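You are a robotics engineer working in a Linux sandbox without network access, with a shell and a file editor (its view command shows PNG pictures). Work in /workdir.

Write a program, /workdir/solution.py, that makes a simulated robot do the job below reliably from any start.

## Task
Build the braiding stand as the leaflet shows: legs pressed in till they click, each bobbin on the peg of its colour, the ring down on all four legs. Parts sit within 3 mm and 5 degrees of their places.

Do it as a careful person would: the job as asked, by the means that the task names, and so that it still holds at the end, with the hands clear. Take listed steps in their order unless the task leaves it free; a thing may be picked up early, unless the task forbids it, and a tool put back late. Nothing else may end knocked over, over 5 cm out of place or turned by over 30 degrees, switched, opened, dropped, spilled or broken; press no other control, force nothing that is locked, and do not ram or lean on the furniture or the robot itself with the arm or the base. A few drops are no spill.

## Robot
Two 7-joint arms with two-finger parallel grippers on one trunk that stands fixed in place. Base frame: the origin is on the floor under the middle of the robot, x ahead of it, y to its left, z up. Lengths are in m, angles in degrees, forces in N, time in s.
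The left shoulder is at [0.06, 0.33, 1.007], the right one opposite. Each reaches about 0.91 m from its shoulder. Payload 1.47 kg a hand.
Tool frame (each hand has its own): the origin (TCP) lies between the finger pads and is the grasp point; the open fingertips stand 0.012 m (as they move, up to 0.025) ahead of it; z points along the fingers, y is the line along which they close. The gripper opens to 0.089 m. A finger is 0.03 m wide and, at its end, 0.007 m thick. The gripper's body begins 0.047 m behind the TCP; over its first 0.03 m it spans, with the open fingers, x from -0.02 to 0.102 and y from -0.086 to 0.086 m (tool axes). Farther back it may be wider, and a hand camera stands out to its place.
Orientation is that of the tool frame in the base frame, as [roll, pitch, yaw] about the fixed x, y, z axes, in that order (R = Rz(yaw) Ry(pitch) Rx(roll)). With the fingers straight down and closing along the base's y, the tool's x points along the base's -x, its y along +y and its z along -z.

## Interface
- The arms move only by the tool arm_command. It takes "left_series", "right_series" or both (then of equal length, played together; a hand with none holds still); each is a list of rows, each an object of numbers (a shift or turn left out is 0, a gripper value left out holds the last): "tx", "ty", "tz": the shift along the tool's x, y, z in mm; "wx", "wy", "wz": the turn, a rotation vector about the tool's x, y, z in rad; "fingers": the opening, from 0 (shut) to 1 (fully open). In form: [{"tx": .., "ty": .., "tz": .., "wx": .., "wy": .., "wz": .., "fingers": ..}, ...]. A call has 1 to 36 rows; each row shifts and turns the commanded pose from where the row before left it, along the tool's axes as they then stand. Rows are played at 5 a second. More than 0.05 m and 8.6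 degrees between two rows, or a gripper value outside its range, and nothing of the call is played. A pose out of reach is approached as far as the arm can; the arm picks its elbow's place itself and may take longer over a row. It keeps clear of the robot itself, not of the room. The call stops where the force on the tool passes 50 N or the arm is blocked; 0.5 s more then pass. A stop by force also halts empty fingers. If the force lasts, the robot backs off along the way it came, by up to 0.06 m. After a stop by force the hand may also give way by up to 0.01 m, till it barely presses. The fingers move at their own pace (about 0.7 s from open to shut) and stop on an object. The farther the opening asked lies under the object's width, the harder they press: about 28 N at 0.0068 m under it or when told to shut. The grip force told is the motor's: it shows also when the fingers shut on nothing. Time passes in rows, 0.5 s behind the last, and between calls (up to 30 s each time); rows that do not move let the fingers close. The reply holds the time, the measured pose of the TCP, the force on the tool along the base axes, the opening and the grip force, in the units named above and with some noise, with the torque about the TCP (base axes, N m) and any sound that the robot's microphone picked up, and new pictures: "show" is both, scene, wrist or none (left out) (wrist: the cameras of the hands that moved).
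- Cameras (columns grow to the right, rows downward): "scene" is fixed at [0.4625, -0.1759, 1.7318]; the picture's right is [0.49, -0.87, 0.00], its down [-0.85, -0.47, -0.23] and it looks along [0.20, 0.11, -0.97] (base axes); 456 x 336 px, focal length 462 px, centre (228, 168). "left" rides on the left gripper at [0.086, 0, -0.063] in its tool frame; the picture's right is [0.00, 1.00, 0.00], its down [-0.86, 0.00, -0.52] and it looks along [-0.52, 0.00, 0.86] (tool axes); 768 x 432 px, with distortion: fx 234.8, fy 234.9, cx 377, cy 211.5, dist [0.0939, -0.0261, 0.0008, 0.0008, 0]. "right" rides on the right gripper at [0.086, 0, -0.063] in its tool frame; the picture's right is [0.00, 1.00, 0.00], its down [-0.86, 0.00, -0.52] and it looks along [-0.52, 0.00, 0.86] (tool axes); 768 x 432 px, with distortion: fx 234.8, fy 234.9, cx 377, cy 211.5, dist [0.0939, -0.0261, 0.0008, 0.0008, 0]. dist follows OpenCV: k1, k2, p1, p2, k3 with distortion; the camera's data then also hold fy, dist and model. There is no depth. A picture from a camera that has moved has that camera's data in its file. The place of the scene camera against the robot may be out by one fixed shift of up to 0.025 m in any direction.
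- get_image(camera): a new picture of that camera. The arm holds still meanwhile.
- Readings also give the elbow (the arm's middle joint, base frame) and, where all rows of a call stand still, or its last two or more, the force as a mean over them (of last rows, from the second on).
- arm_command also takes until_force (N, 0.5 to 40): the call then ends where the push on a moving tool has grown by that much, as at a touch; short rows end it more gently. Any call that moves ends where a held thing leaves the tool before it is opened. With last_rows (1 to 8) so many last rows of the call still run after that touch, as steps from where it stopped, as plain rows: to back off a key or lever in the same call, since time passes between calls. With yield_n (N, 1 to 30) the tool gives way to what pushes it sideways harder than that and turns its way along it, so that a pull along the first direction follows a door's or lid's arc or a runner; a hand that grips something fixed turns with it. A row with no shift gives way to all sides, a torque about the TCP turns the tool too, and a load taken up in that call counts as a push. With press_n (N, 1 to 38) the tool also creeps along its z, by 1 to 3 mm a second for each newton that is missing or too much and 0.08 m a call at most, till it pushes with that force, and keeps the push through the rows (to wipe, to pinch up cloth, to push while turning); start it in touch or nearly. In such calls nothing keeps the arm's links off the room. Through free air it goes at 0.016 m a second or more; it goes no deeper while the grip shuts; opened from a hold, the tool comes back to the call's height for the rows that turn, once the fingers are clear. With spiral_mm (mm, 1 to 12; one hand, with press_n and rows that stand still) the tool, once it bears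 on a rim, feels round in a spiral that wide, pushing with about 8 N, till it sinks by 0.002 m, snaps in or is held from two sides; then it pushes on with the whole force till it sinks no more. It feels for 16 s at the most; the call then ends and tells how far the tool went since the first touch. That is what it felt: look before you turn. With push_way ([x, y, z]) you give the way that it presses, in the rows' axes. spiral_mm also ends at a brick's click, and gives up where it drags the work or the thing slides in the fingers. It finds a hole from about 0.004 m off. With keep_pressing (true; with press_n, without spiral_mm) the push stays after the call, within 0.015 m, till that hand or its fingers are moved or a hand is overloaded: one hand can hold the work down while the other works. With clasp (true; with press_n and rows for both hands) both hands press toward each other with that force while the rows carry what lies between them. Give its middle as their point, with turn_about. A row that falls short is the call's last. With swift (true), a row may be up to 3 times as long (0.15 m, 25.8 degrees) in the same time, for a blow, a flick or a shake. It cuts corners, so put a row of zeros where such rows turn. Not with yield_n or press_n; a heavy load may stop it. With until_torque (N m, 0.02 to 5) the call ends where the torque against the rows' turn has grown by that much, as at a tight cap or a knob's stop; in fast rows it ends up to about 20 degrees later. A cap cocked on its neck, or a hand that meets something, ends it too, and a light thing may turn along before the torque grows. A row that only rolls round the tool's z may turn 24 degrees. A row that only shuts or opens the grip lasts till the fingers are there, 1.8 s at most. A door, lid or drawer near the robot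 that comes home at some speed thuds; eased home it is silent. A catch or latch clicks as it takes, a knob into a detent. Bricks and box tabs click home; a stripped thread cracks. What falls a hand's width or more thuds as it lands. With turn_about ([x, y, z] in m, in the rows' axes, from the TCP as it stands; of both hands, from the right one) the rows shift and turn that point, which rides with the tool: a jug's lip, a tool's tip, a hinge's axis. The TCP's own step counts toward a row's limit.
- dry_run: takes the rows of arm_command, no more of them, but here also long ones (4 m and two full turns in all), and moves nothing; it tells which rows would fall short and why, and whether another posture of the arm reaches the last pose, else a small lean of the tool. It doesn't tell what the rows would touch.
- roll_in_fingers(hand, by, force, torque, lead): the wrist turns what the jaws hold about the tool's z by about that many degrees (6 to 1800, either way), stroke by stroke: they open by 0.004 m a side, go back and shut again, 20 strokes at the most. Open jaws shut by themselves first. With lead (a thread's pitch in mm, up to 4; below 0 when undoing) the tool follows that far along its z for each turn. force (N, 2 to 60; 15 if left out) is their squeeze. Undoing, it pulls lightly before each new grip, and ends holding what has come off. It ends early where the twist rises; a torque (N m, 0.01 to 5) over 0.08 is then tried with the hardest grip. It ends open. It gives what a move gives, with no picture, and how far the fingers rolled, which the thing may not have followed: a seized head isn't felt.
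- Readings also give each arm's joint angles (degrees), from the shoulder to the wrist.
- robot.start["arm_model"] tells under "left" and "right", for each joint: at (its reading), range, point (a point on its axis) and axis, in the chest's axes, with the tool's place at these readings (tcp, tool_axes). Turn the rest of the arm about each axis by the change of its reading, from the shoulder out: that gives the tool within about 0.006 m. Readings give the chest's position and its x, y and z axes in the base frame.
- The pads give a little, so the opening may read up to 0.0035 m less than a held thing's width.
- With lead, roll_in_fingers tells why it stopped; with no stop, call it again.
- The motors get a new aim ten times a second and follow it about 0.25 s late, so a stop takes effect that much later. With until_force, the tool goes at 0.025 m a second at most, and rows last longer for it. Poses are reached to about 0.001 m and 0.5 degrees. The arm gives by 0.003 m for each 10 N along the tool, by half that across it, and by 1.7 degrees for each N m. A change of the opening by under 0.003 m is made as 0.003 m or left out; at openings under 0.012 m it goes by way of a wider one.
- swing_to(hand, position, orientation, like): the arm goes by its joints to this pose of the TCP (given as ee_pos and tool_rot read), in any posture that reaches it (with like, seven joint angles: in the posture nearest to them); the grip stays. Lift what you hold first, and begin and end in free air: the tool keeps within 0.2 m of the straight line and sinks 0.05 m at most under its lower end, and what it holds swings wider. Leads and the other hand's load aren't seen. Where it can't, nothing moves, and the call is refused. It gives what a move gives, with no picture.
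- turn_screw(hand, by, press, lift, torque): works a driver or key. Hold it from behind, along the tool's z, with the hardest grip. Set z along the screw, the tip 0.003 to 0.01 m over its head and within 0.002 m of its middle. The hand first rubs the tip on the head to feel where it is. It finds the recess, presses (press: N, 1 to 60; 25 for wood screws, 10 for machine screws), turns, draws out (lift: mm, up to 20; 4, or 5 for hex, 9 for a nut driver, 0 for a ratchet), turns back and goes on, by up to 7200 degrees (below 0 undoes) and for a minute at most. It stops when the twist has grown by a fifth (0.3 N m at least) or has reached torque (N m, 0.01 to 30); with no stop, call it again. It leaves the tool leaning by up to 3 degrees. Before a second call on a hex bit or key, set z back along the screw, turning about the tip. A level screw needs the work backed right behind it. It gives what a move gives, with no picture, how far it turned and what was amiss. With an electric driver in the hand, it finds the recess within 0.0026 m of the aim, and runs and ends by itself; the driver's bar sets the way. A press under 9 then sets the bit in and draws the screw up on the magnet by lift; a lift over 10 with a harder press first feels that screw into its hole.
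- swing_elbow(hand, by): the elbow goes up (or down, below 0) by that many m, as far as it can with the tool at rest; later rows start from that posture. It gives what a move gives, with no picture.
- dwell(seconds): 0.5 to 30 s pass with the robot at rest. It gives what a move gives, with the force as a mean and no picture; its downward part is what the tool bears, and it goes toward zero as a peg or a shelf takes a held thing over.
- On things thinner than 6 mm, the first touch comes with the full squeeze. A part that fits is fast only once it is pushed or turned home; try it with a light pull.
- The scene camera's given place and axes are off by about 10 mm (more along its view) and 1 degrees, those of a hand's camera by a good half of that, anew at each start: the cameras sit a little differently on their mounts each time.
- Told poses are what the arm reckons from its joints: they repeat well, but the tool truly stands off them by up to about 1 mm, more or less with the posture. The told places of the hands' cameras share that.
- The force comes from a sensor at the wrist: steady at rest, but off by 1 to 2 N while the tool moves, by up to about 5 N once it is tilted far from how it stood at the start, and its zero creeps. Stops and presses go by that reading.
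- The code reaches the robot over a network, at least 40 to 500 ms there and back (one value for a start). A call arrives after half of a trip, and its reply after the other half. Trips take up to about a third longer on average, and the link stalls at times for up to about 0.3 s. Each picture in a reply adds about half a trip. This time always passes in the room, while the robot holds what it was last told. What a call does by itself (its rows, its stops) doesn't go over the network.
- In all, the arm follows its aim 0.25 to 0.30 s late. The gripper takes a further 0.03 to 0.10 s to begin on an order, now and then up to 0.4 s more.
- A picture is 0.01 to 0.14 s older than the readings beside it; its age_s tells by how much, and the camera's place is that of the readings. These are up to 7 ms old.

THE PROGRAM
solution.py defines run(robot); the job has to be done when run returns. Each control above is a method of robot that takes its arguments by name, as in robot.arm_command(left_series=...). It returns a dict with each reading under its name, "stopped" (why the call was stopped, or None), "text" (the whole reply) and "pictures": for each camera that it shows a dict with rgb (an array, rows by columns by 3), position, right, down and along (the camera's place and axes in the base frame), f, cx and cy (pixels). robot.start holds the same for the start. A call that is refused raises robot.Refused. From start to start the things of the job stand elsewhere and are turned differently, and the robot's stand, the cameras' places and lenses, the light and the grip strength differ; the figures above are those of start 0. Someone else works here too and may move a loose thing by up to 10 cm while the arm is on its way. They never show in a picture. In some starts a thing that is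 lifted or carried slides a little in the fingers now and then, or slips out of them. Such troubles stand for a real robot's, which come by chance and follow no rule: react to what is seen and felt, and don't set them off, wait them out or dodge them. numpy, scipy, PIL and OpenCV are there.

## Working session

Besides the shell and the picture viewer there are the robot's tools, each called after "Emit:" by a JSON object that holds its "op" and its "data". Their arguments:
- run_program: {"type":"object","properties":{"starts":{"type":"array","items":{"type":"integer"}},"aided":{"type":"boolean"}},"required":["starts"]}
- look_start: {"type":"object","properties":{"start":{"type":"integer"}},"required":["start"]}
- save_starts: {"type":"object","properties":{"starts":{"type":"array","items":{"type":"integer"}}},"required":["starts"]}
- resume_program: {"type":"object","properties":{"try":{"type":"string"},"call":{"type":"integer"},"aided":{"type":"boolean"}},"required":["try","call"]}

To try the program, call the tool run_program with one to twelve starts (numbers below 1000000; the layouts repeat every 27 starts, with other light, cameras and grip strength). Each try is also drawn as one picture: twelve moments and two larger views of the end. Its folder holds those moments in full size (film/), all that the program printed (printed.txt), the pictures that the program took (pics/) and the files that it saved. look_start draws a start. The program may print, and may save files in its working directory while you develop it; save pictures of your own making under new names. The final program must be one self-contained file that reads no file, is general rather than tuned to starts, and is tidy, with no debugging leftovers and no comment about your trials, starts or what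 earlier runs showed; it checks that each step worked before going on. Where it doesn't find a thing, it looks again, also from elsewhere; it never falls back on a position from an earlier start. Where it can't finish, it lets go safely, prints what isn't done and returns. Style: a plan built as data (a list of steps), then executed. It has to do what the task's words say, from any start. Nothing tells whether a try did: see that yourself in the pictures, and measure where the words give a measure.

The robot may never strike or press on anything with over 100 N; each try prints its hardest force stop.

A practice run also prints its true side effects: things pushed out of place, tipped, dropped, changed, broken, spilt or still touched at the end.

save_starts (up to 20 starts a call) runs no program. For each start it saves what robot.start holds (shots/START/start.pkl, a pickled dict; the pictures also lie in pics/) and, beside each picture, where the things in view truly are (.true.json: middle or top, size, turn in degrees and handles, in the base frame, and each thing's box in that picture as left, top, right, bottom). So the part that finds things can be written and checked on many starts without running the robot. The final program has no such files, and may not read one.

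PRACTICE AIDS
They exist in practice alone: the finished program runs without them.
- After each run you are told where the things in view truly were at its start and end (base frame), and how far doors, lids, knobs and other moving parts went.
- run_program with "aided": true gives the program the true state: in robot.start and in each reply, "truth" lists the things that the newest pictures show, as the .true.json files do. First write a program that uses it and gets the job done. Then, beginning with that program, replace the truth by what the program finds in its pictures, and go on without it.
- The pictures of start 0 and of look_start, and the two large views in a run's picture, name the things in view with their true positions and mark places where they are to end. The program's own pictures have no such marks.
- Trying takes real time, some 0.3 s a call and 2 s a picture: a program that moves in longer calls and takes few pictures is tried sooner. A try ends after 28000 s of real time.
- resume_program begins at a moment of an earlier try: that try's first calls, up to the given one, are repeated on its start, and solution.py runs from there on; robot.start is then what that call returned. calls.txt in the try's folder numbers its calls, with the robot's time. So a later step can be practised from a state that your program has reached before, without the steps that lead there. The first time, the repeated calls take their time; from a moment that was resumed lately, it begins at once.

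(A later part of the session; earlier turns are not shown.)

```bash
cd /workdir; ls runs; ls runs/008_start2; wc -l src/*; wc runs/008_start2/trace.txt; cat dev/trace.py; cat dev/mk.sh
```

```text
003_start6
004_start0
005_start2
006_start2
007_start1
007_start12
007_start13
007_start17
007_start18
007_start19
007_start21
007_start22
007_start23
007_start24
007_start5
007_start6
008_start2
calls.txt
film
film.png
pics
printed.txt
shots.pkl
solution.py
trace.txt
  319 src/a_shapes.py
  326 src/b_vision.py
  203 src/c_room.py
  280 src/d_plan.py
   81 src/e_arms.py
  454 src/f_build.py
 1663 total
  229  4207 22453 runs/008_start2/trace.txt


# ===== DEV TRACE =====
import pickle as _pk, time as _tm, traceback as _tb, os as _os
np.set_printoptions(precision=1, suppress=True, linewidth=200)
_T = {'truth': {}, 'f': None, 'b': None, 'shots': []}
_TN = dict(ring='braiding ring', leg='stand leg', board='leg board', bobbin='braiding bobbin', base='braiding stand base')
def _log(*a):
    print(*a, file=_T['f'], flush=True)
def _pd(T): return '[%.4f %.4f %.4f|%.1f %.1f %.1f]' % (*T[:3, 3], *angles_of(T))
class _Proxy:
    def __init__(s, r): s._r = r; s.start = r.start; s.Refused = r.Refused; s.n = 0
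    def __getattr__(s, name):
        f = getattr(s._r, name)
        def call(**k):
            s.n += 1
            try: rep = f(**k)
            except s._r.Refused as e: _log(s.n, name, 'REFUSED', e); raise
            if name == 'get_image': _T['truth'] = rep.get('truth'); _T['pic'] = rep['pictures'][k['camera']]
            elif name == 'dry_run':
                if 'fall short' in rep['text']: _log(s.n, 'DRY', rep['text'][:260].replace('\n', ' '))
            else:
                h = k.get('hand') or ('left' if 'left_series' in k else 'right')
                T = pose_of(rep[h + '_ee_pos'], Rotation.from_euler('xyz', rep[h + '_tool_rot'], degrees=True).as_matrix())
                ex = [x for x in rep['text'].split('\n') if x.startswith(('heard', 'the ')) and 'joints allow' not in x]
                o = {a: v for a, v in k.items() if a in ('until_force', 'press_n')}
                _log(s.n, '%.0fs' % rep['time_s'], name[:5], h[0], len(k.get(h + '_series', [])), o or '', _pd(T), 'o%.1f' % (1000 * rep[h + '_opening']), 'F', np.array(rep[h + '_wrist_force']),
                     'J', np.array(rep[h + '_joint angles']).astype(int) if name != 'arm_command' or len(k[h + '_series']) > 9 and not o else '', (rep['stopped'] or '')[11:110], *[x[:90] for x in ex])
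            return rep
        return call
def _err(t):
    c = [x for x in _T['truth'] or [] if x['name'] == _TN.get(t.kind)]
    if t.pose is None: return t.name + ' LOST'
    if not c: return '%s %s t%.0f' % (t.name, t.pose[:3, 3] * 1000, tilt_of(t.pose))
    x = min(c, key=lambda x: length(x['centre'] - t.pose[:3, 3])); d = (t.pose[:3, 3] - x['centre']) * 1000
    if t.shape.flat: d[2] = (t.pose[2, 3] - 0.74) * 1000
    return '%s err%s t%.1f/%d' % (t.name, d, tilt_of(t.pose), min(x['tilt'], 180 - x['tilt'])) + (' y%.1f' % ((yaw_of(t.pose) - x['yaw'] + 45) % 90 - 45) if t.kind in ('ring', 'base') else '')
def _wrap(cls, name, before=None, after=None):
    f = getattr(cls, name)
    def g(self, *a, **k):
        if before: before(self, *a, **k)
        r = f(self, *a, **k)
        if after: after(self, r, *a, **k)
        return r
    setattr(cls, name, g)
def _state(room): return [(t.name, None if t.pose is None else t.pose.copy()) for t in [*room.loose, room.rest, room.leaflet]]
def _snap(b, v, hand):
    _T['shots'].append(dict(pic=_T['pic'], truth=_T['truth'], hand=hand, tool=b.arms.pose(hand), opening=b.arms.opening(hand), cam=copy(b.cameras[hand]), table=b.room.table,
                            held=b.room.loose.index(b.room.held) if b.room.held else None, state=_state(b.room), call=b.robot.n))
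_wrap(Builder, 'snap', after=_snap)
_wrap(Room, 'fit_held', before=lambda r, v, t: _T.update(pre=r.held.pose.copy()), after=lambda r, ok, v, t: _log('   held', v.number, ok, _err(r.held), 'chg', gap(_T['pre'], r.held.pose) * np.repeat([1000, 57.3], 3)))
_wrap(Room, 'take_in', before=lambda r, v, f: _T.update(miss=r.missing()), after=lambda r, c, v, f: _log('   look', v.number, '; '.join(('' if t in c else '?') + _err(t) for t in f), *['LOST ' + t.name for t in r.missing() if t not in _T['miss']]))
_wrap(Room, 'find', after=lambda r, ok, t: _log('   find', len(r.views_of(t)), _err(t)))
_wrap(Room, 'calibrate', after=lambda r, ok, v: _log('   calib', ok, _err(r.base), r.table, [gap(np.eye(4), c.mount) * np.repeat([1000, 57.3], 3) for c in _T['b'].cameras.values()]))
_wrap(Builder, 'choose', after=lambda b, r, *a: _log('   CHOOSE', r[1].name, r[0].hand, 'cost %.1f' % r[0].cost, 'final' if r[0].final else 'RELAY', _pd(r[0].take), _pd(r[0].put), r[0].width))
_wrap(Builder, 'slide_in', before=lambda b, t, d: _log('   slide_in', _pd(t)))
_wrap(Builder, 'press', before=lambda b, t, s: _log('   PRESS', s.name, np.array(b.misfit(t, s)) * [1000, 1000, 1], s in b.clicked))
_wrap(Builder, '__init__', after=lambda b, *a: _T.update(b=b))
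_attempt, _run = attempt, run
def attempt(b, step):
    _log('==', step.title); ok = _attempt(b, step)
    if step.action.__name__ == 'inspect' and b.room.base.pose is not None:
        _log('   misfits', *[np.array(b.misfit(b.occupant(s), s)) * [1000, 1000, 1] for s in step.arguments[0] if b.occupant(s)], 'clicked', len(b.clicked))
    return ok
_init = Mishap.__init__
Mishap.__init__ = lambda s, m: (_init(s, m), _log('   MISHAP', m))[0]
def run(robot):
    _T['f'] = open('trace.txt', 'w'); t = _tm.time()
    try: _run(_Proxy(robot))
    except Exception: _log(_tb.format_exc()); print(_tb.format_exc()[-700:])
    _log('real', _tm.time() - t, 'cpu', _tm.process_time())
    for s in _T['shots']: s['pic'] = {k: v for k, v in s['pic'].items() if k != 'rgb'}; s['cam'] = (s['cam'].mount, s['cam'].tint)
    _pk.dump(_T['shots'], open('shots.pkl', 'wb'))
#!/bin/sh
cd /workdir; cat src/[a-z]_*.py > dev/sol.py
if [ "$1" = final ]; then cp dev/sol.py solution.py; else cat dev/sol.py dev/trace.py > solution.py; fi
python3 -c "import solution" && wc -l dev/sol.py
```

```bash
cd /workdir; cat src/a_shapes.py
```

```text
"""Builds the braiding stand: four legs, then four bobbins, then the ring.

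The hand cameras are first calibrated on the base. Every part is found by fitting a model of
its shape to the pictures, and is looked at again before it is taken and before it is put in.
Grips and paths are chosen against the same models. Lengths are in m, forces in N, and poses
are 4 x 4 matrices in the base frame.
"""
import itertools
from copy import copy
from dataclasses import dataclass, replace

import cv2
import numpy as np
from scipy.ndimage import gaussian_filter1d
from scipy.spatial.transform import Rotation

UP = np.array([0.0, 0.0, 1.0])
RANDOM = np.random.default_rng(0)


# ---------------------------------------------------------------------------------- geometry

def turned(vector):
    """The rotation matrix of a rotation vector."""
    return Rotation.from_rotvec(vector).as_matrix()


def pose_of(position=(0, 0, 0), rotation=np.eye(3)):
    """One pose, or a stack of them."""
    position, rotation = np.asarray(position, float), np.asarray(rotation, float)
    pose = np.zeros(np.broadcast_shapes(position.shape[:-1], rotation.shape[:-2]) + (4, 4))
    pose[..., :3, :3], pose[..., :3, 3], pose[..., 3, 3] = rotation, position, 1
    return pose


def inverse(pose):
    return np.linalg.inv(pose)


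def placed(pose, points):
    """Points given in a frame, seen from outside that frame."""
    return points @ pose[..., :3, :3].swapaxes(-1, -2) + pose[..., None, :3, 3]


def shifted(pose, by):
    moved = pose.copy()
    moved[..., :3, 3] += by
    return moved


def nudged(pose, step):
    """A pose shifted by step[:3] and turned about its own origin by step[3:]."""
    return pose_of(pose[..., :3, 3] + step[..., :3], turned(step[..., 3:]) @ pose[..., :3, :3])


def gap(pose, target):
    """The step that nudges a pose onto a target."""
    twist = Rotation.from_matrix(target[:3, :3] @ pose[:3, :3].T).as_rotvec()
    return np.r_[target[:3, 3] - pose[:3, 3], twist]


def length(vectors):
    return np.sqrt(np.einsum('...i,...i', vectors, vectors))


def unit(vectors):
    return vectors / np.maximum(length(vectors), 1e-9)[..., None]


def tilt_of(pose):
    """Degrees between a part's axis and the vertical, whichever end is up."""
    return np.degrees(np.arccos(np.minimum(np.abs(pose[..., 2, 2]), 1)))


def levelled(pose):
    """The nearest pose whose axis is vertical."""
    axis = pose[:3, 2] * np.sign(pose[2, 2] or 1)
    twist = unit(np.cross(axis, UP)) * np.radians(tilt_of(pose))
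    return nudged(pose, np.r_[0, 0, 0, twist])


def yaw_of(pose):
    return np.degrees(np.arctan2(pose[..., 1, 0], pose[..., 0, 0]))


def yawed(degrees):
    return turned(np.multiply.outer(np.radians(degrees), UP))


# ------------------------------------------------------------------------------------ shapes

TABLE, WOOD, WALNUT, RED, GREEN, BLUE, YELLOW, HOLE, PRINT = range(9)
COLOURS = {'green': GREEN, 'blue': BLUE, 'yellow': YELLOW, 'red': RED}


@dataclass
class Solid:
    """A cylinder along z, or a box, in the frame of its part."""
    paint: int
    centre: np.ndarray
    half: np.ndarray
    round: bool
    bore: float = 0.0
    outlined: bool = True

    def distance(self, points):
        offset = np.abs(points - self.centre)
        beyond = offset - self.half
        if self.round:
            radius = np.hypot(offset[..., 0], offset[..., 1])
            radial = radius - self.half[0]
            if self.bore:
                radial = np.maximum(radial, self.bore - radius)
            beyond = np.stack([radial, beyond[..., 2]], -1)
        return length(np.maximum(beyond, 0)) + np.minimum(beyond.max(-1), 0)

    def entry(self, eye, rays):
        """How many ray lengths from the eye each ray meets the solid; inf for a miss."""
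        eye = eye - self.centre
        rays = np.where(np.abs(rays) < 1e-9, 1e-9, rays)
        near = (-np.sign(rays) * self.half - eye) / rays
        far = (np.sign(rays) * self.half - eye) / rays
        near, far = near.max(-1), far.min(-1)
        if self.round:
            square = (rays[..., :2] ** 2).sum(-1)
            middle = -(rays[..., :2] @ eye[:2]) / square
            miss = eye[:2] @ eye[:2] - square * middle ** 2
            spread = np.sqrt(np.maximum(self.half[0] ** 2 - miss, 0) / square)
            near, far = np.maximum(near, middle - spread), np.minimum(far, middle + spread)
            if self.bore:
                spread = np.sqrt(np.maximum(self.bore ** 2 - miss, 0) / square)
                near = np.where(np.abs(near - middle) < spread, middle + spread, near)
        return np.where((near < far) & (near > 0), near, np.inf)

    def border(self, fractions):
        """Points around the middle of the side wall, and the wall's normals there."""
        if self.round:
            normals = yawed(360 * fractions)[:, :, 0]
            return self.centre + normals * self.half[0], normals
        side, along = np.divmod(4 * fractions, 1)
        axes = yawed(90 * side)
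        spots = axes[:, :, 0] + axes[:, :, 1] * (1.7 * along[:, None] - 0.85)
        return self.centre + spots * self.half, axes[:, :, 0]

    def skin(self, count):
        """Random points on the wall and both ends, their normals and the area of each."""
        wall, normals = self.border(RANDOM.random(count))
        wall = wall + np.outer(RANDOM.uniform(-1, 1, count), self.half * UP)
        flat = RANDOM.uniform(-1, 1, (count, 3)) * self.half * [1, 1, 0] + self.centre
        flat = flat[self.distance(flat) <= 0]
        ends = np.outer(RANDOM.choice([-1, 1], len(flat)), UP)
        girth = (np.pi if self.round else 4) * (self.half[0] + self.half[1])
        areas = np.r_[np.full(count, girth * 2 * self.half[2]),
                      np.full(len(flat), 8 * self.half[0] * self.half[1])]
        return np.vstack([wall, flat + ends * self.half]), np.vstack([normals, ends]), areas

    def outline(self, eye):
        """Points of the silhouette seen from the eye, with tangents and outward directions."""
        count = int(np.clip(self.half[0] * 2400, 20, 80))
        wall, normals = self.border((np.arange(count) + 0.5) / count)
        wall_seen = ((eye - wall) * normals).sum(1) > 0
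        pieces = []
        for end in (-1, 1):
            keep = wall_seen != (end * (eye[2] - self.centre[2]) > self.half[2])
            pieces.append((wall[keep] + end * self.half * UP, np.cross(UP, normals[keep]), normals[keep]))
        x, y, _ = eye - self.centre
        if self.round and self.half[2] > 0.005 and np.hypot(x, y) > 1.3 * self.half[0]:
            heights = np.arange(0.002 - self.half[2], self.half[2] - 0.001, 0.003)
            for side in (-1, 1):
                angle = np.arctan2(y, x) + side * np.arccos(self.half[0] / np.hypot(x, y))
                normal = np.tile([np.cos(angle), np.sin(angle), 0], (len(heights), 1))
                line = self.centre + normal * self.half[0] + np.outer(heights, UP)
                pieces.append((line, 0 * normal + UP, normal))
        return [np.vstack(column) for column in zip(*pieces)]


def cylinder(paint, radius, bottom, top, at=(0, 0), **options):
    bottom, top = sorted((bottom, top))
    return Solid(paint, np.array([*at, (bottom + top) / 2]),
                 np.array([radius, radius, (top - bottom) / 2]), True, **options)


def box(paint, size, bottom, top, at=(0, 0), **options):
    return Solid(paint, np.array([*at, (bottom + top) / 2]),
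                 np.array([*size, top - bottom]) / 2, False, **options)


def spot(paint, radius, height, at=(0, 0)):
    """A round mark on a face: a coloured disc or the mouth of a hole."""
    return cylinder(paint, radius, height - 0.0001, height + 0.0001, at)


class Shape:
    """What a kind of part looks like (solids) and what the hand must keep clear of (hull)."""

    def __init__(self, solids, hull, keys=(), flat=False):
        self.solids, self.hull, self.keys, self.flat = solids, hull, keys, flat
        self.radius = max(length(np.abs(solid.centre) + solid.half) for solid in solids)
        signs = np.array(list(itertools.product((-1, 1), repeat=3)))
        self.corners = np.vstack([solid.centre + signs * solid.half for solid in solids])
        columns = []
        for solid in solids:
            points, normals, areas = solid.skin(1000)
            bare = np.ones(len(points), bool) if not flat else normals[:, 2] > -0.5
            for other in solids:
                bare &= other.distance(points + 0.00005 * normals) > 0
            weight = 8 if solid.paint == HOLE else 4 if solid.paint in keys else 1
            columns.append((points[bare], normals[bare], np.full(bare.sum(), solid.paint), weight * areas[bare]))
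        points, normals, paints, weights = (np.concatenate(column) for column in zip(*columns))
        drawn = np.searchsorted(np.cumsum(weights), (np.arange(160) + 0.5) / 160 * weights.sum())
        self.points, self.normals, self.paints = points[drawn], normals[drawn], paints[drawn]


CORNERS = [np.array(corner) for corner in [(1, -1), (1, 1), (-1, -1), (-1, 1)]]
HOLES = [0.0389 * corner for corner in CORNERS]
PEGS = {name: 0.0742 * corner for name, corner in zip(COLOURS, CORNERS)}
BASE_TOP, PEG_TOP = 0.024, 0.046
LEG_RADIUS, LEG_END, LEG_SHOULDER = 0.0108, 0.0585, 0.0435
BOBBIN_RADIUS, BOBBIN_END = 0.0178, 0.02
RING_RADIUS, RING_BORE, RING_FACE = 0.08, 0.029, 0.009
LEG_SEAT, BOBBIN_SEAT, RING_SEAT = 0.067, 0.044, 0.118
BOARD_TOP, RAIL_TOP, RAIL_OFFSET, LEG_STORED = 0.011, 0.031, 0.036, 0.0735
SLOTS = (-0.087, -0.029, 0.029, 0.087)
REST_TOP, LEAFLET_SLOPE = 0.027, 54


def base_shape():
    plate = box(WOOD, (0.1996, 0.1996), 0.001, BASE_TOP)
    pegs = [cylinder(WOOD, 0.004, BASE_TOP, PEG_TOP, at, outlined=False) for at in PEGS.values()]
    marks = [spot(COLOURS[name], 0.0213, BASE_TOP, at) for name, at in PEGS.items()]
    marks += [spot(HOLE, 0.0078, BASE_TOP, at) for at in HOLES]
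    return Shape([plate, *pegs, *marks], [plate, *pegs], tuple(COLOURS.values()), flat=True)


def board_shape():
    solids = [box(WOOD, (0.244, 0.136), 0, BOARD_TOP), box(WOOD, (0.238, 0.036), 0, RAIL_TOP, (0, RAIL_OFFSET))]
    pins = [cylinder(WOOD, 0.004, BOARD_TOP, 0.025, (x, -0.034)) for x in SLOTS]
    return Shape(solids, solids + pins, (WOOD,), flat=True)


def rest_shape():
    plate = box(WOOD, (0.17, 0.17), 0, 0.011)
    rails = [box(WOOD, (0.15, 0.014), 0, REST_TOP, (0, y)) for y in (-0.058, 0.058)]
    rails += [box(WOOD, (0.014, 0.15), 0, REST_TOP, (x, 0)) for x in (-0.058, 0.058)]
    return Shape([plate], [plate, *rails], flat=True)


def leaflet_shape():
    sheet = [box(PRINT, (0.33, 0.44), -0.004, 0, (0.165, 0))]
    return Shape(sheet, sheet, flat=True)


def leg_shape():
    solids = [cylinder(WALNUT, LEG_RADIUS, -LEG_SHOULDER, LEG_SHOULDER)]
    solids += [cylinder(WALNUT, 0.008, end * LEG_SHOULDER, end * LEG_END) for end in (-1, 1)]
    return Shape(solids, [cylinder(WALNUT, LEG_RADIUS, -LEG_END, LEG_END)], (WALNUT,))


def bobbin_shape(paint):
    solids = [cylinder(paint, 0.0163, -0.0128, 0.0128)]
    for end in (-1, 1):
        solids += [cylinder(WOOD, BOBBIN_RADIUS, end * 0.0128, end * 0.0185),
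                   cylinder(WOOD, 0.016, end * 0.0185, end * BOBBIN_END, outlined=False),
                   spot(HOLE, 0.0045, end * BOBBIN_END)]
    return Shape(solids, [cylinder(WOOD, BOBBIN_RADIUS, -BOBBIN_END, BOBBIN_END)], (paint,))


def ring_shape():
    rim = cylinder(WOOD, 0.0797, -0.0074, 0.0074, bore=RING_BORE)
    faces = cylinder(WOOD, 0.078, -RING_FACE, RING_FACE, bore=0.031, outlined=False)
    holes = [spot(HOLE, 0.0079, end * RING_FACE, at) for at in HOLES for end in (-1, 1)]
    return Shape([rim, faces, *holes], [cylinder(WOOD, RING_RADIUS, -RING_FACE, RING_FACE, bore=RING_BORE)], (HOLE,))


class Thing:
    """A part in the room. Its pose is None while it is not known where it is."""

    def __init__(self, name, kind, shape):
        self.name, self.kind, self.shape = name, kind, shape
        self.pose = None
        self.since = 0  # the first picture that shows it where it is now
        self.given_up = False  # looked for from everywhere in vain
        self.riders = {}  # the parts that stand on it, with their poses in its frame

    def distance(self, points):
        local = placed(inverse(self.pose), points)
        return np.min([solid.distance(local) for solid in self.shape.hull], 0)

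    def laden_shape(self):
        """Its shape together with the parts that stand on it."""
        solids = [replace(solid, centre=solid.centre + pose[:3, 3])
                  for rider, pose in self.riders.items() for solid in rider.shape.solids]
        keys = {key for thing in [self, *self.riders] for key in thing.shape.keys} - {WOOD, HOLE}
        return Shape(self.shape.solids + solids, self.shape.hull, sorted(keys), True) if solids else self.shape

    def entry(self, eye, rays):
        """The distance to this thing along each ray, and the paint met there."""
        local = inverse(self.pose)
        eye, rays = placed(local, eye[None])[0], rays @ local[:3, :3].T
        entries = np.array([solid.entry(eye, rays) for solid in self.shape.solids])
        return entries.min(0), np.array([solid.paint for solid in self.shape.solids])[entries.argmin(0)]


def hand_balls(opening):
    """Balls (x, y, z, radius) in the tool frame that cover fingers, gripper, camera and wrist."""
    half = 500 * opening
    out = np.sqrt(55 ** 2 - (half - 9) ** 2) - 42
    balls = [(92, 0, -73, 22), (70, 0, -92, 16), (50, 0, -108, 16), (0, 0, -90, 31),
             (0, 0, -165, 42), (0, 0, -205, 47), (0, 0, -247, 55), (0, 0, -290, 55)]
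    for side in (-1, 1):
        for z, radius in ((9, 3.8), (3, 4), (-4, 4.7), (-12, 5.4), (-21, 6)):
            balls += [(x, side * (half + radius), out + z, radius) for x in np.linspace(radius - 15.8, 15.8 - radius, 4)]
        root, knuckle = np.array([half + 12, out - 30]), np.array([42 + 0.75 * half, 1.5 * out - 61.5])
        for y, z in (root, (root + knuckle) / 2, knuckle, (knuckle + [35, -100]) / 2):
            balls.append((0, side * y, z, 12))
        balls += [(x, side * y, -58, 13) for x in (-11, 11) for y in (11, 33)]
        balls += [(0, side * 22, -90, 31), (0, side * 16, -125, 38)]
        balls += [(-47, side * 7, z, 16) for z in (-86, -101)]
    return np.array(balls) / 1000
```

```bash
cd /workdir; cat src/b_vision.py
```

```text
# ---------------------------------------------------------------------------------- pictures

# The tint of each paint, as (log red/green, log blue/green) less the table's, and its spread.
TINTS = {TABLE: ((0, 0), 0.05), WOOD: ((0.17, -0.2), 0.06), WALNUT: ((0.33, -0.25), 0.085),
         RED: ((1.1, 0.19), 0.22), GREEN: ((-0.66, -0.43), 0.19), BLUE: ((-0.5, 0.78), 0.22),
         YELLOW: ((0.13, -1.0), 0.17)}
TABLE_HEIGHT = 0.74
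WORK_AREA = np.array([[0.42, -0.68], [0.92, 0.58]])


def sample(image, pixels):
    pixels = pixels.astype(np.float32)
    return cv2.remap(image, pixels[..., 0], pixels[..., 1], cv2.INTER_LINEAR, borderMode=cv2.BORDER_REPLICATE)


def in_work_area(points):
    return ((points[..., :2] > WORK_AREA[0]) & (points[..., :2] < WORK_AREA[1])).all(-1)


@dataclass
class Camera:
    """What is learnt about a hand's camera: how it sits on its mount and how it tints the table."""
    mount: np.ndarray
    tint: np.ndarray = None


class View:
    """One picture, freed of distortion, with a map for each paint of how well the pixels match it."""

    def __init__(self, picture, camera, tool, opening, number):
        self.camera, self.number = camera, number
        axes = np.column_stack([picture['right'], picture['down'], picture['along']])
        self.told = pose_of(picture['position'], Rotation.from_matrix(axes).as_matrix())
        self.focal, self.middle = picture['f'], np.array([picture['cx'], picture['cy']])
        self.size = np.array(picture['rgb'].shape[1::-1])
        lens = np.array([[self.focal, 0, self.middle[0]], [0, picture['fy'], self.middle[1]], [0, 0, 1]])
        pinhole = lens * [[1, 1, 1], [1, self.focal / picture['fy'], 1], [1, 1, 1]]
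        x, y = cv2.initUndistortRectifyMap(lens, np.array(picture['dist']), None, pinhole,
                                           self.size.tolist(), cv2.CV_32F)
        self.rgb = cv2.remap(picture['rgb'], x, y, cv2.INTER_CUBIC, borderMode=cv2.BORDER_REPLICATE)
        self.rgb = self.rgb.astype(np.float32)
        self.inside = (np.minimum(x, y) > 3) & (x < self.size[0] - 4) & (y < self.size[1] - 4)
        self.grid = np.stack(np.meshgrid(*(np.arange(0, count, 2) for count in self.size)), -1)
        balls = hand_balls(opening)
        balls = balls[(balls[:, 2] > -0.085) & (np.abs(balls[:, 0]) < 0.03)]
        self.balls = placed(tool, balls[:, :3]), balls[:, 3] + 0.0015
        self.light, self.matches = self.match_paints()
        self.carried = []  # what the hand held at the time

    @property
    def pose(self):
        return self.told @ self.camera.mount

    @property
    def eye(self):
        return self.pose[:3, 3]

    def project(self, points):
        """Pixels of points, their depths, and whether they fall within the picture."""
        local = placed(inverse(self.pose), points)
        depth = np.maximum(local[..., 2], 0.01)
        pixels = local[..., :2] * (self.focal / depth)[..., None] + self.middle
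        pixels = np.clip(pixels, 0, self.size - 1)
        whole = pixels.astype(int)
        return pixels, depth, self.inside[whole[..., 1], whole[..., 0]] & (depth > 0.02)

    def rays(self, pixels):
        """Rays through pixels, of unit depth."""
        plane = (pixels - self.middle) / self.focal
        return np.concatenate([plane, np.ones_like(plane[..., :1])], -1) @ self.pose[:3, :3].T

    def at_height(self, pixels, height):
        """Where the rays through pixels meet a level plane."""
        rays = self.rays(pixels)
        return self.eye + rays * ((height - self.eye[2]) / np.minimum(rays[..., 2], -1e-3))[..., None]

    def match_paints(self):
        logs = np.log(cv2.GaussianBlur(self.rgb, (0, 0), 1.0) + 4)
        tints, light = logs[..., [0, 2]] - logs[..., [1]], logs.mean(-1)
        work = in_work_area(self.at_height(self.grid, TABLE_HEIGHT))
        if self.camera.tint is None:
            self.camera.tint = table_tint(tints[::2, ::2][work])
        tints -= self.camera.tint
        matches = np.zeros((PRINT + 1, *light.shape), np.float32)
        for paint, (tint, spread) in TINTS.items():
            offsets, way = tints - np.float32(tint), unit(np.float32(tint))
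            squares = (offsets ** 2).sum(-1) - (paint >= RED) * 0.8 * np.maximum(offsets @ way, 0) ** 2
            matches[paint] = np.exp(-0.5 * squares / spread ** 2) * 0.1 / spread
        dark = np.clip((np.percentile(light[::2, ::2][work], 70) - light - 0.45) / 0.6, 0, 1)
        matches[WALNUT] *= 0.1 + 2 * dark
        matches[WOOD] *= 1 - 0.7 * dark
        matches /= matches.sum(0) + 0.02
        closed = cv2.morphologyEx(light, cv2.MORPH_CLOSE, np.ones((41, 41), np.uint8))
        matches[HOLE] = np.clip((closed - light - 0.1) / 0.35, 0, 1) * (1 - matches[RED:HOLE].sum(0))
        matches[PRINT] = 1
        return light, matches

    def in_sight(self, points, things):
        """Which points are hidden neither by things nor by the fingers."""
        rays = points - self.eye
        reach, ways = length(rays), unit(rays)
        centres, radii = self.balls[0] - self.eye, self.balls[1]
        along = ways @ centres.T
        free = ~((length(centres) ** 2 - along ** 2 < radii ** 2) & (along < reach[:, None] + radii)).any(1)
        for thing in things + self.carried:
            centre = thing.pose[:3, 3] - self.eye
            near = free & (centre @ centre - (ways @ centre) ** 2 < thing.shape.radius ** 2)
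            if near.any():
                free[near] = thing.entry(self.eye, ways[near])[0] > reach[near] - 0.001
        return free

    def backdrop(self, things):
        """The depth and the paint that things account for, at every second pixel."""
        rays = self.rays(self.grid)
        depth, paint = np.full(rays.shape[:2], np.inf), np.full(rays.shape[:2], TABLE)
        for thing in things + self.carried:
            pixels, _, _ = self.project(placed(thing.pose, thing.shape.corners))
            low, high = (pixels.min(0) // 2).astype(int), (pixels.max(0) // 2 + 1).astype(int)
            window = np.s_[low[1]:high[1], low[0]:high[0]]
            entry, met = thing.entry(self.eye, rays[window].reshape(-1, 3))
            entry, met = entry.reshape(depth[window].shape), met.reshape(depth[window].shape)
            paint[window] = np.where(entry < depth[window], met, paint[window])
            depth[window] = np.minimum(entry, depth[window])
        local = placed(inverse(self.pose), self.balls[0])
        for (x, y, z), radius in zip(local, self.balls[1]):
            if z > radius:
                centre = (np.array([x, y]) * self.focal / z + self.middle) / 2
                size = 0.5 * self.focal * radius * np.sqrt(x * x + y * y + z * z) / z ** 2
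                cv2.circle(depth, centre.round().astype(int).tolist(), int(size + 0.5), 0, -1)
        return depth, paint


def table_tint(tints):
    """The commonest tint that has the tint of wood beside it."""
    bins = np.arange(-0.8, 0.8, 0.01)
    counts = cv2.GaussianBlur(np.histogram2d(*tints.T, [bins, bins])[0], (0, 0), 2)
    beside = np.roll(counts, [-round(100 * step) for step in TINTS[WOOD][0]], (0, 1))
    peak = np.unravel_index((counts * np.sqrt(beside)).argmax(), counts.shape)
    return np.float32(bins[list(peak)] + 0.005)


# ---------------------------------------------------------------------- finding by the colours

class Evidence:
    """How much better a paint would explain each pixel of a view than the known things do."""

    def __init__(self, view, known):
        self.view = view
        self.depth, paint = view.backdrop(known)
        matches = view.matches[:, ::2, ::2]
        explained = np.take_along_axis(matches, paint[None], 0)[0] + 0.4 * matches[WALNUT] * (paint == WOOD)
        around = cv2.dilate((1 << paint).astype(np.uint16), np.ones((3, 3), np.uint8))
        self.gains = np.array([matches[k] * (around >> k & 1 == 0) - explained * (paint != k) for k in range(PRINT)])
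        self.gains[WOOD] -= 0.5 * matches[HOLE] * (paint == TABLE)
        self.gains[HOLE] = np.where(paint < WALNUT, 2 * matches[HOLE] - 0.7, -0.3)

    def weigh(self, shape, poses):
        """For each pose: what its visible surface gains, and how much of the surface is visible."""
        points = placed(poses, shape.points)
        pixels, depth, inside = self.view.project(points)
        facing = -np.einsum('...i,...i', shape.normals @ poses[..., :3, :3].swapaxes(-1, -2), unit(points - self.view.eye))
        cells = np.minimum(pixels / 2 + 0.5, self.view.size // 2 - 1).astype(int)
        cells = cells[..., 1], cells[..., 0]
        weights = np.maximum(facing, 0) * (inside & (self.depth[cells] > depth - 0.012))
        return (weights * self.gains[(shape.paints, *cells)]).mean(-1), weights.mean(-1)

    def clues(self, paint):
        """Pixels of a paint that nothing known accounts for."""
        strong = ((self.gains[paint] > 0.5) & (self.depth > 0)).astype(np.uint8)
        pixels = self.view.grid[cv2.erode(strong, np.ones((2, 2), np.uint8)) > 0]
        return pixels[in_work_area(self.view.at_height(pixels, TABLE_HEIGHT + 0.03))]


def lowest_point(shape, poses):
    """How far a round part reaches below its middle."""
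    radius, _, half = shape.hull[0].half
    upright = np.minimum(np.abs(poses[..., 2, 2]), 1)
    return half * upright + radius * np.sqrt(1 - upright ** 2)


def guesses(shape, evidence, table, count):
    """Resting poses that put some point of a shape on an unexplained pixel of that point's paint."""
    batches = []
    for source, paint in itertools.product(evidence, shape.keys):
        clues = source.clues(paint)
        if not len(clues):
            continue
        tilts = RANDOM.choice([0, 0, np.pi / 2, 0.4, 0.8, 1.2], count) * (not shape.flat)
        if shape.hull[0].bore:
            tilts *= 0.3
        poses = pose_of((0, 0, table), yawed(RANDOM.uniform(0, 360, count)) @ turned(np.outer(tilts, [0, 1, 0]))
                        @ yawed(RANDOM.uniform(0, 360, count)))
        if not shape.flat:
            poses[:, 2, 3] += lowest_point(shape, poses) + RANDOM.choice([0, 0, 0.011, 0.024], count)
        points = placed(poses, RANDOM.choice(shape.points[shape.paints == paint], (count, 1)))[:, 0]
        poses[:, :3, 3] += source.view.at_height(RANDOM.choice(clues, count), points[:, 2]) - points
        batches.append(poses)
    return RANDOM.permutation(np.concatenate(batches))[:count] if batches else np.empty((0, 4, 4))


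def climb(merits, poses, spread):
    """The best pose found by scattering ever closer around the best so far."""
    for kept, shrink in ((60, 1), (40, 0.8), (24, 0.6), (12, 0.4), (8, 0.3), (6, 0.2), (4, 0.15)):
        best = poses[np.argsort(-merits(poses))[:kept]]
        steps = RANDOM.normal(size=(500, 6)) * spread * shrink
        poses = np.concatenate([best, nudged(RANDOM.choice(best, len(steps)), steps)])
    return poses[merits(poses).argmax()]


def search(shape, evidence, table, rejected):
    """The pose that the colours speak for most, away from the rejected ones; None without a clue."""
    def merits(trials):
        merit = sum(source.weigh(shape, trials)[0] for source in evidence) - ~in_work_area(trials[:, :3, 3])
        for pose in rejected:
            merit -= (length(trials[:, :3, 3] - pose[:3, 3]) < 0.015) & (np.abs(trials[:, :3, 2] @ pose[:3, 2]) > 0.9)
        if not shape.flat:
            height = trials[:, 2, 3] - lowest_point(shape, trials) - table
            merit -= 10 * (np.maximum(-0.002 - height, 0) + np.maximum(height - 0.11, 0))
        return merit

    freedom = np.array([1, 1, 0, 0, 0, 1] if shape.flat else [1, 1, 0.7, 0.7, 0.7, 1])
    poses = guesses(shape, evidence, table, 3000)
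    return climb(merits, poses, freedom * np.repeat([0.007, 0.008 / shape.radius], 3)) if len(poses) else None


def search_leaflet(views, behind):
    """The sloping sheet, somewhere behind a point, on which the print of all views coincides."""
    points = np.array([(x, y, 0) for x in np.arange(0.01, 0.15, 0.014) for y in np.arange(-0.2, 0.201, 0.0125)])
    prints = [np.clip(cv2.GaussianBlur(view.light, (0, 0), 1.5) - cv2.GaussianBlur(view.light, (0, 0), 10), -0.3, 0.3)
              for view in views]

    def merits(trials):
        projections = [view.project(placed(trials, points)) for view in views]
        values = np.array([sample(image, pixels) * inside for image, (pixels, _, inside) in zip(prints, projections)])
        return (values.sum(0) ** 2 - (values ** 2).sum(0)).sum(-1)

    x, y, yaw = np.reshape(np.meshgrid(np.arange(0.1, 0.36, 0.005), [-0.08, 0, 0.08], np.arange(-12, 13, 3)), (3, -1))
    poses = pose_of(behind + np.c_[x, y, 0 * x], yawed(yaw) @ turned([0, -np.radians(LEAFLET_SLOPE), 0]))
    return climb(merits, poses, np.array([0.003, 0.03, 0, 0, 0, 0.02]))


def agreement(shape, evidence, pose):
    """The gain per visible surface (from -1 to 1), and the share of the surface that is visible."""
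    gain, visible = np.sum([source.weigh(shape, pose) for source in evidence], 0)
    return gain / (visible + 0.02), visible


# ----------------------------------------------------------------------- fitting to the edges

def match_edges(thing, view, others, window):
    """Pairs the visible outline of a thing with edges in a view, at most `window` pixels off.

    Returns the outline's points, the normals in the picture, the edge pixels and their weights.
    """
    eye = placed(inverse(thing.pose), view.eye[None])[0]
    pieces = [(*solid.outline(eye), solid.paint) for solid in thing.shape.solids if solid.outlined]
    paints = np.concatenate([np.full(len(piece[0]), piece[3]) for piece in pieces])
    points, tangents, outwards = (np.vstack([piece[k] for piece in pieces]) @ thing.pose[:3, :3].T for k in range(3))
    points = points + thing.pose[:3, 3]
    pixels, _, keep = view.project(points)
    keep &= view.in_sight(points + 0.0004 * outwards, [thing, *others])
    if not keep.any():
        return None
    points, pixels, paints = points[keep], pixels[keep], paints[keep]
    normals = unit(view.project(points + 0.0001 * tangents[keep])[0] - pixels)[:, ::-1] * [1, -1]
    normals *= np.sign(((view.project(points + 0.0001 * outwards[keep])[0] - pixels) * normals).sum(1))[:, None]
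    steps = np.arange(-window - 3, window + 3.1, 0.5)
    lines = pixels[:, None] + steps[:, None] * normals[:, None]
    colours = sample(view.rgb, lines)
    slope = length(gaussian_filter1d(colours, 1.6, axis=1, order=1))
    match = np.zeros(slope.shape, np.float32)
    for paint in np.unique(paints):
        match[paints == paint] = sample(view.matches[paint], lines[paints == paint])
    match = gaussian_filter1d(match, 1.5, axis=1)
    inner, outer, before, peak, after = match[:, 2:-10], match[:, 10:-2], slope[:, 5:-7], slope[:, 6:-6], slope[:, 7:-5]
    contrast = peak / (colours[:, 6:-6].mean(-1) + 15)
    rating = contrast / (contrast + 0.04) * (inner + 0.1) * (1.25 - outer) * ((peak >= before) & (peak > after))
    best = (rating * np.exp(-0.7 * (steps[6:-6] / window) ** 2)).argmax(1)
    before, peak, after, rating = (values[np.arange(len(best)), best] for values in (before, peak, after, rating))
    offsets = steps[6:-6][best] + 0.25 * np.clip((before - after) / (before - 2 * peak + after - 1e-6), -1, 1)
    return points, normals, pixels + offsets[:, None] * normals, np.minimum(rating / 0.4, 1)


def refine(thing, views, others, spread, windows, expected=None, axes=np.eye(3), cameras=()):
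    """Fits a thing's pose, and the mounts of the given cameras, to the edges in the views.

    `spread` is how far the pose may be from `expected` along and about the `axes`. Returns for
    each view how many points of the outline lie on an edge, and how many are visible.
    """
    expected = thing.pose.copy() if expected is None else expected
    firmness = np.diag(1 / np.concatenate([spread] + [[0.015] * 3 + [0.02] * 3] * len(cameras)) ** 2)
    basis = np.kron(np.eye(2), axes)
    firmness[:6, :6] = basis @ firmness[:6, :6] @ basis.T
    for window in windows:
        pairs = [(view, match_edges(thing, view, others, window)) for view in views]
        start = inverse(thing.pose)
        for _ in range(3):
            normal = firmness.copy()
            pull = firmness @ np.concatenate([gap(thing.pose, expected)] + [gap(camera.mount, np.eye(4)) for camera in cameras])
            support = []
            for view, pair in pairs:
                if pair is None:
                    support.append((0, 0))
                    continue
                points, normals, edges, weights = pair
                points = placed(thing.pose @ start, points)
                pixels, depth, _ = view.project(points)
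                misses = ((edges - pixels) * normals).sum(1)
                slopes = np.c_[normals * view.focal, -(normals * (pixels - view.middle)).sum(1)] / depth[:, None]
                slopes = slopes @ view.pose[:3, :3].T
                rows = [slopes, np.cross(points - thing.pose[:3, 3], slopes)]
                for camera in cameras:
                    own = -view.told[:3, :3] * (camera is view.camera)
                    rows += [slopes @ own, np.cross(points - view.eye, slopes) @ own]
                rows = np.hstack(rows)
                support.append((np.sum((np.abs(misses) < 1.2) & (weights > 0.25)), len(misses)))
                weights = weights / (1 + (misses / max(0.5, 0.3 * window)) ** 2) / 1.5 ** 2
                normal += rows.T @ (rows * weights[:, None])
                pull += rows.T @ (misses * weights)
            step = np.linalg.solve(normal, pull).reshape(-1, 6)
            thing.pose = nudged(thing.pose, step[0])
            for camera, change in zip(cameras, step[1:]):
                camera.mount = nudged(camera.mount, change)
    return np.array(support)
```

```bash
cd /workdir; cat src/c_room.py
```

```text
# ---------------------------------------------------------------------------------- the room

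def spread_of(thing, shift, degrees):
    """How freely a thing may shift and turn in a fit; flat things stay on the table."""
    angle = np.radians(degrees)
    return [shift, shift, 0.001, 0.004, 0.004, angle] if thing.shape.flat else [shift] * 3 + [angle] * 3


def share(support):
    """The share of the visible outline that lies on edges; little where hardly any is visible."""
    on_edge, visible = np.sum(support, 0)
    return on_edge / (visible + 5)


class Room:
    """Where the things on the table are, kept up to date from the pictures."""

    NEEDED_SHARE = {'base': 0.55, 'board': 0.3, 'ring': 0.6, 'leg': 0.6, 'bobbin': 0.5}

    def __init__(self):
        self.table = TABLE_HEIGHT
        self.base, self.board = Thing('base', 'base', base_shape()), Thing('leg board', 'board', board_shape())
        self.ring, self.rest = Thing('ring', 'ring', ring_shape()), Thing('ring rest', 'rest', rest_shape())
        self.leaflet = Thing('leaflet', 'leaflet', leaflet_shape())
        self.legs = [Thing('leg', 'leg', leg_shape()) for _ in SLOTS]
        self.bobbins = {name: Thing(f'{name} bobbin', 'bobbin', bobbin_shape(paint)) for name, paint in COLOURS.items()}
        self.board.riders = {leg: pose_of((x, RAIL_OFFSET, LEG_STORED)) for leg, x in zip(self.legs, SLOTS)}
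        self.loose = [self.base, self.ring, self.board, *self.legs, *self.bobbins.values()]
        self.held = None
        self.views = []

    def known(self, *without):
        """The things whose places are known, other than the one in the hand."""
        return [thing for thing in [*self.loose, self.rest, self.leaflet]
                if thing.pose is not None and thing is not self.held and thing not in without]

    def views_of(self, thing, most=8):
        return [view for view in self.views if view.number >= thing.since][-most:]

    def resting(self, thing, pose):
        """What a thing's pose is drawn toward in a fit: level, if it is nearly so."""
        if thing.shape.flat:
            return pose_of((*pose[:2, 3], self.table), yawed(yaw_of(pose)))
        return levelled(pose) if tilt_of(pose) < (10 if thing.kind == 'bobbin' else 4) else pose

    def put(self, thing, pose):
        """Sets a thing's pose; what stands on it goes along."""
        thing.pose = pose
        for rider, local in thing.riders.items():
            rider.pose = None if pose is None else pose @ local

    def unload(self, thing):
        for carrier in (self.base, self.board):
            carrier.riders.pop(thing, None)

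    def lose(self, thing, since):
        self.unload(thing)
        self.put(thing, None)
        for lost in (thing, *thing.riders):
            lost.since = since

    def calibrate(self, views):
        """Fits the cameras' mounts and the base together; True if every view bears the fit out."""
        cameras = list({id(view.camera): view.camera for view in views}.values())
        support = refine(self.base, views, [], [0.03, 0.03, 0.01, 0.002, 0.002, 0.1],
                         (14, 10, 6, 4, 3, 2, 2), cameras=cameras)
        self.table = self.base.pose[2, 3]
        return all(share([entry]) > 0.6 for entry in support)

    def settle(self, thing, pose, views):
        """Fits a thing to the views, starting at and about a pose; True if the pictures bear it out."""
        others, fits = self.known(thing, *thing.riders), []
        starts = [pose] + [levelled(pose)] * bool(2 < tilt_of(pose) < 25)
        if thing.kind == 'leg':
            starts += [shifted(pose, slide * pose[:3, 2]) for slide in (-0.007, 0.007)]
        for start in starts:
            trial = copy(thing)
            trial.pose = start
            refine(trial, views, others, spread_of(thing, 0.01, 15), (8, 5, 3))
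            expected = self.resting(thing, trial.pose)
            level = not thing.shape.flat and tilt_of(expected) < 0.1
            support = refine(trial, views, others, spread_of(thing, 0.004, 0.7 if level else 5), (3, 2), expected)
            fits.append((share(support) + 0.02 * level, trial.pose))
        quality, pose = max(fits, key=lambda fit: fit[0])
        gain, _ = agreement(thing.shape, [Evidence(view, others) for view in views], pose)
        if quality < self.NEEDED_SHARE[thing.kind] or gain < 0.1:
            return False
        self.put(thing, pose)
        return True

    def find(self, thing):
        """Searches the pictures for a thing whose place is not known."""
        views = self.views_of(thing)
        if len(views) < (1 if thing.shape.flat else 2):
            return False
        shape, rejected = thing.laden_shape(), []
        evidence = [Evidence(view, self.known(thing)) for view in views]
        for _ in range(5):
            pose = search(shape, evidence, self.table, rejected)
            if pose is None:
                break
            if self.settle(thing, pose, views):
                self.confirm(thing, views)
                return True
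            rejected.append(pose)
        return False

    def confirm(self, thing, views):
        """Draws the consequences of a find for what stands on the thing or lies under it."""
        if thing is self.board:
            for leg in list(thing.riders):
                if not self.settle(leg, leg.pose, views):
                    self.lose(leg, thing.since)
            if len(thing.riders) > 1:
                slots = np.array([local[:3, 3] for local in thing.riders.values()])
                legs = np.array([leg.pose[:3, 3] for leg in thing.riders])
                row = (slots[:, 0] - slots[:, 0].mean()) @ legs
                rotation = yawed(np.degrees(np.arctan2(row[1], row[0])))
                thing.pose = self.resting(thing, pose_of(legs.mean(0) - rotation @ slots.mean(0), rotation))
        if thing is self.ring and self.rest.pose is None:
            if abs(thing.pose[2, 3] - RING_FACE - REST_TOP - self.table) < 0.005:
                self.rest.pose = self.resting(self.rest, thing.pose)

    def missing(self):
        return [thing for thing in self.loose if thing.pose is None and thing is not self.held]

    def find_missing(self):
        for thing in self.loose:
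            if thing in self.missing():
                self.find(thing)

    def check(self, thing, view, update):
        """Whether a view shows a thing where it was; None if it shows too little of it.

        With `update`, the thing's pose is also fitted anew.
        """
        others = self.known(thing)
        gain, visible = agreement(thing.shape, [Evidence(view, others)], thing.pose)
        if visible < 0.05:
            return None
        trial = copy(thing)
        support = refine(trial, [view], others, spread_of(thing, 0.002, 2), (5, 3, 2), self.resting(thing, thing.pose))
        if support[0, 1] < 30:
            return False if gain < -0.4 else None
        needed = self.NEEDED_SHARE[thing.kind]
        if share(support) < (needed if gain < -0.25 else 0.6 * needed if gain < 0.15 else 0.3 * needed):
            return False
        if share(support) < needed:
            return None
        if update and thing.shape.flat:
            self.put(thing, trial.pose)
        elif update:
            if length(trial.pose[:2, 3] - thing.pose[:2, 3]) > 0.003:
                thing.since = view.number
            expected = self.resting(thing, trial.pose)
            refine(trial, self.views_of(thing, 5), others, spread_of(thing, 0.002, 1.5), (3, 2), expected)
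            thing.pose = trial.pose
        return True

    def take_in(self, view, focus):
        """Checks every thing against a new view. Returns those of `focus` that it has confirmed."""
        self.views = self.views[-11:] + [view]
        confirmed = []
        for thing in self.loose:
            if thing in self.known() and (thing in focus or thing not in self.base.riders):
                there = self.check(thing, view, thing in focus)
                if there is False:
                    self.lose(thing, view.number)
                elif there and thing in focus:
                    confirmed.append(thing)
                    if thing in self.base.riders:
                        self.base.riders[thing] = inverse(self.base.pose) @ thing.pose
        return confirmed

    def fit_held(self, view, tool):
        """Fits the held thing, which can slide and turn only along the pads; True if it was seen."""
        thing, fits = self.held, []
        out_of_plane = 0.1 if thing.kind == 'ring' else 0.005
        spread = [0.004, 0.0015, 0.004, out_of_plane, 0.04, out_of_plane]
        slides = [(0, 0)] + list(itertools.product((0, -0.008, 0.008, -0.018), (0, -0.12, 0.12, -0.3, 0.3)))
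        for drop, swivel in slides:
            trial = copy(thing)
            trial.pose = shifted(nudged(tool, np.r_[0, 0, 0, swivel * tool[:3, 1]]) @ inverse(tool) @ thing.pose, drop * UP)
            quality = share(refine(trial, [view], [], spread, (9, 6, 4, 3, 2), axes=tool[:3, :3]))
            fits.append((quality - 0.3 * abs(swivel) - 4 * abs(drop), quality, trial.pose))
            if fits[0][1] > 0.7:
                break
        _, quality, pose = max(fits, key=lambda fit: fit[0])
        if quality > 0.45:
            thing.pose = pose
        view.carried = [copy(thing)]
        return quality > 0.45

    def clearance(self, centres, radii, without=()):
        """The least room between any of some balls and the table or a known thing."""
        room = centres[..., 2] - self.table
        for thing in self.known(*without):
            near = length(centres - thing.pose[:3, 3]) - radii < thing.shape.radius + 0.03
            if near.any():
                room[near] = np.minimum(room[near], thing.distance(centres[near]))
        return (room - radii).min(-1)
```

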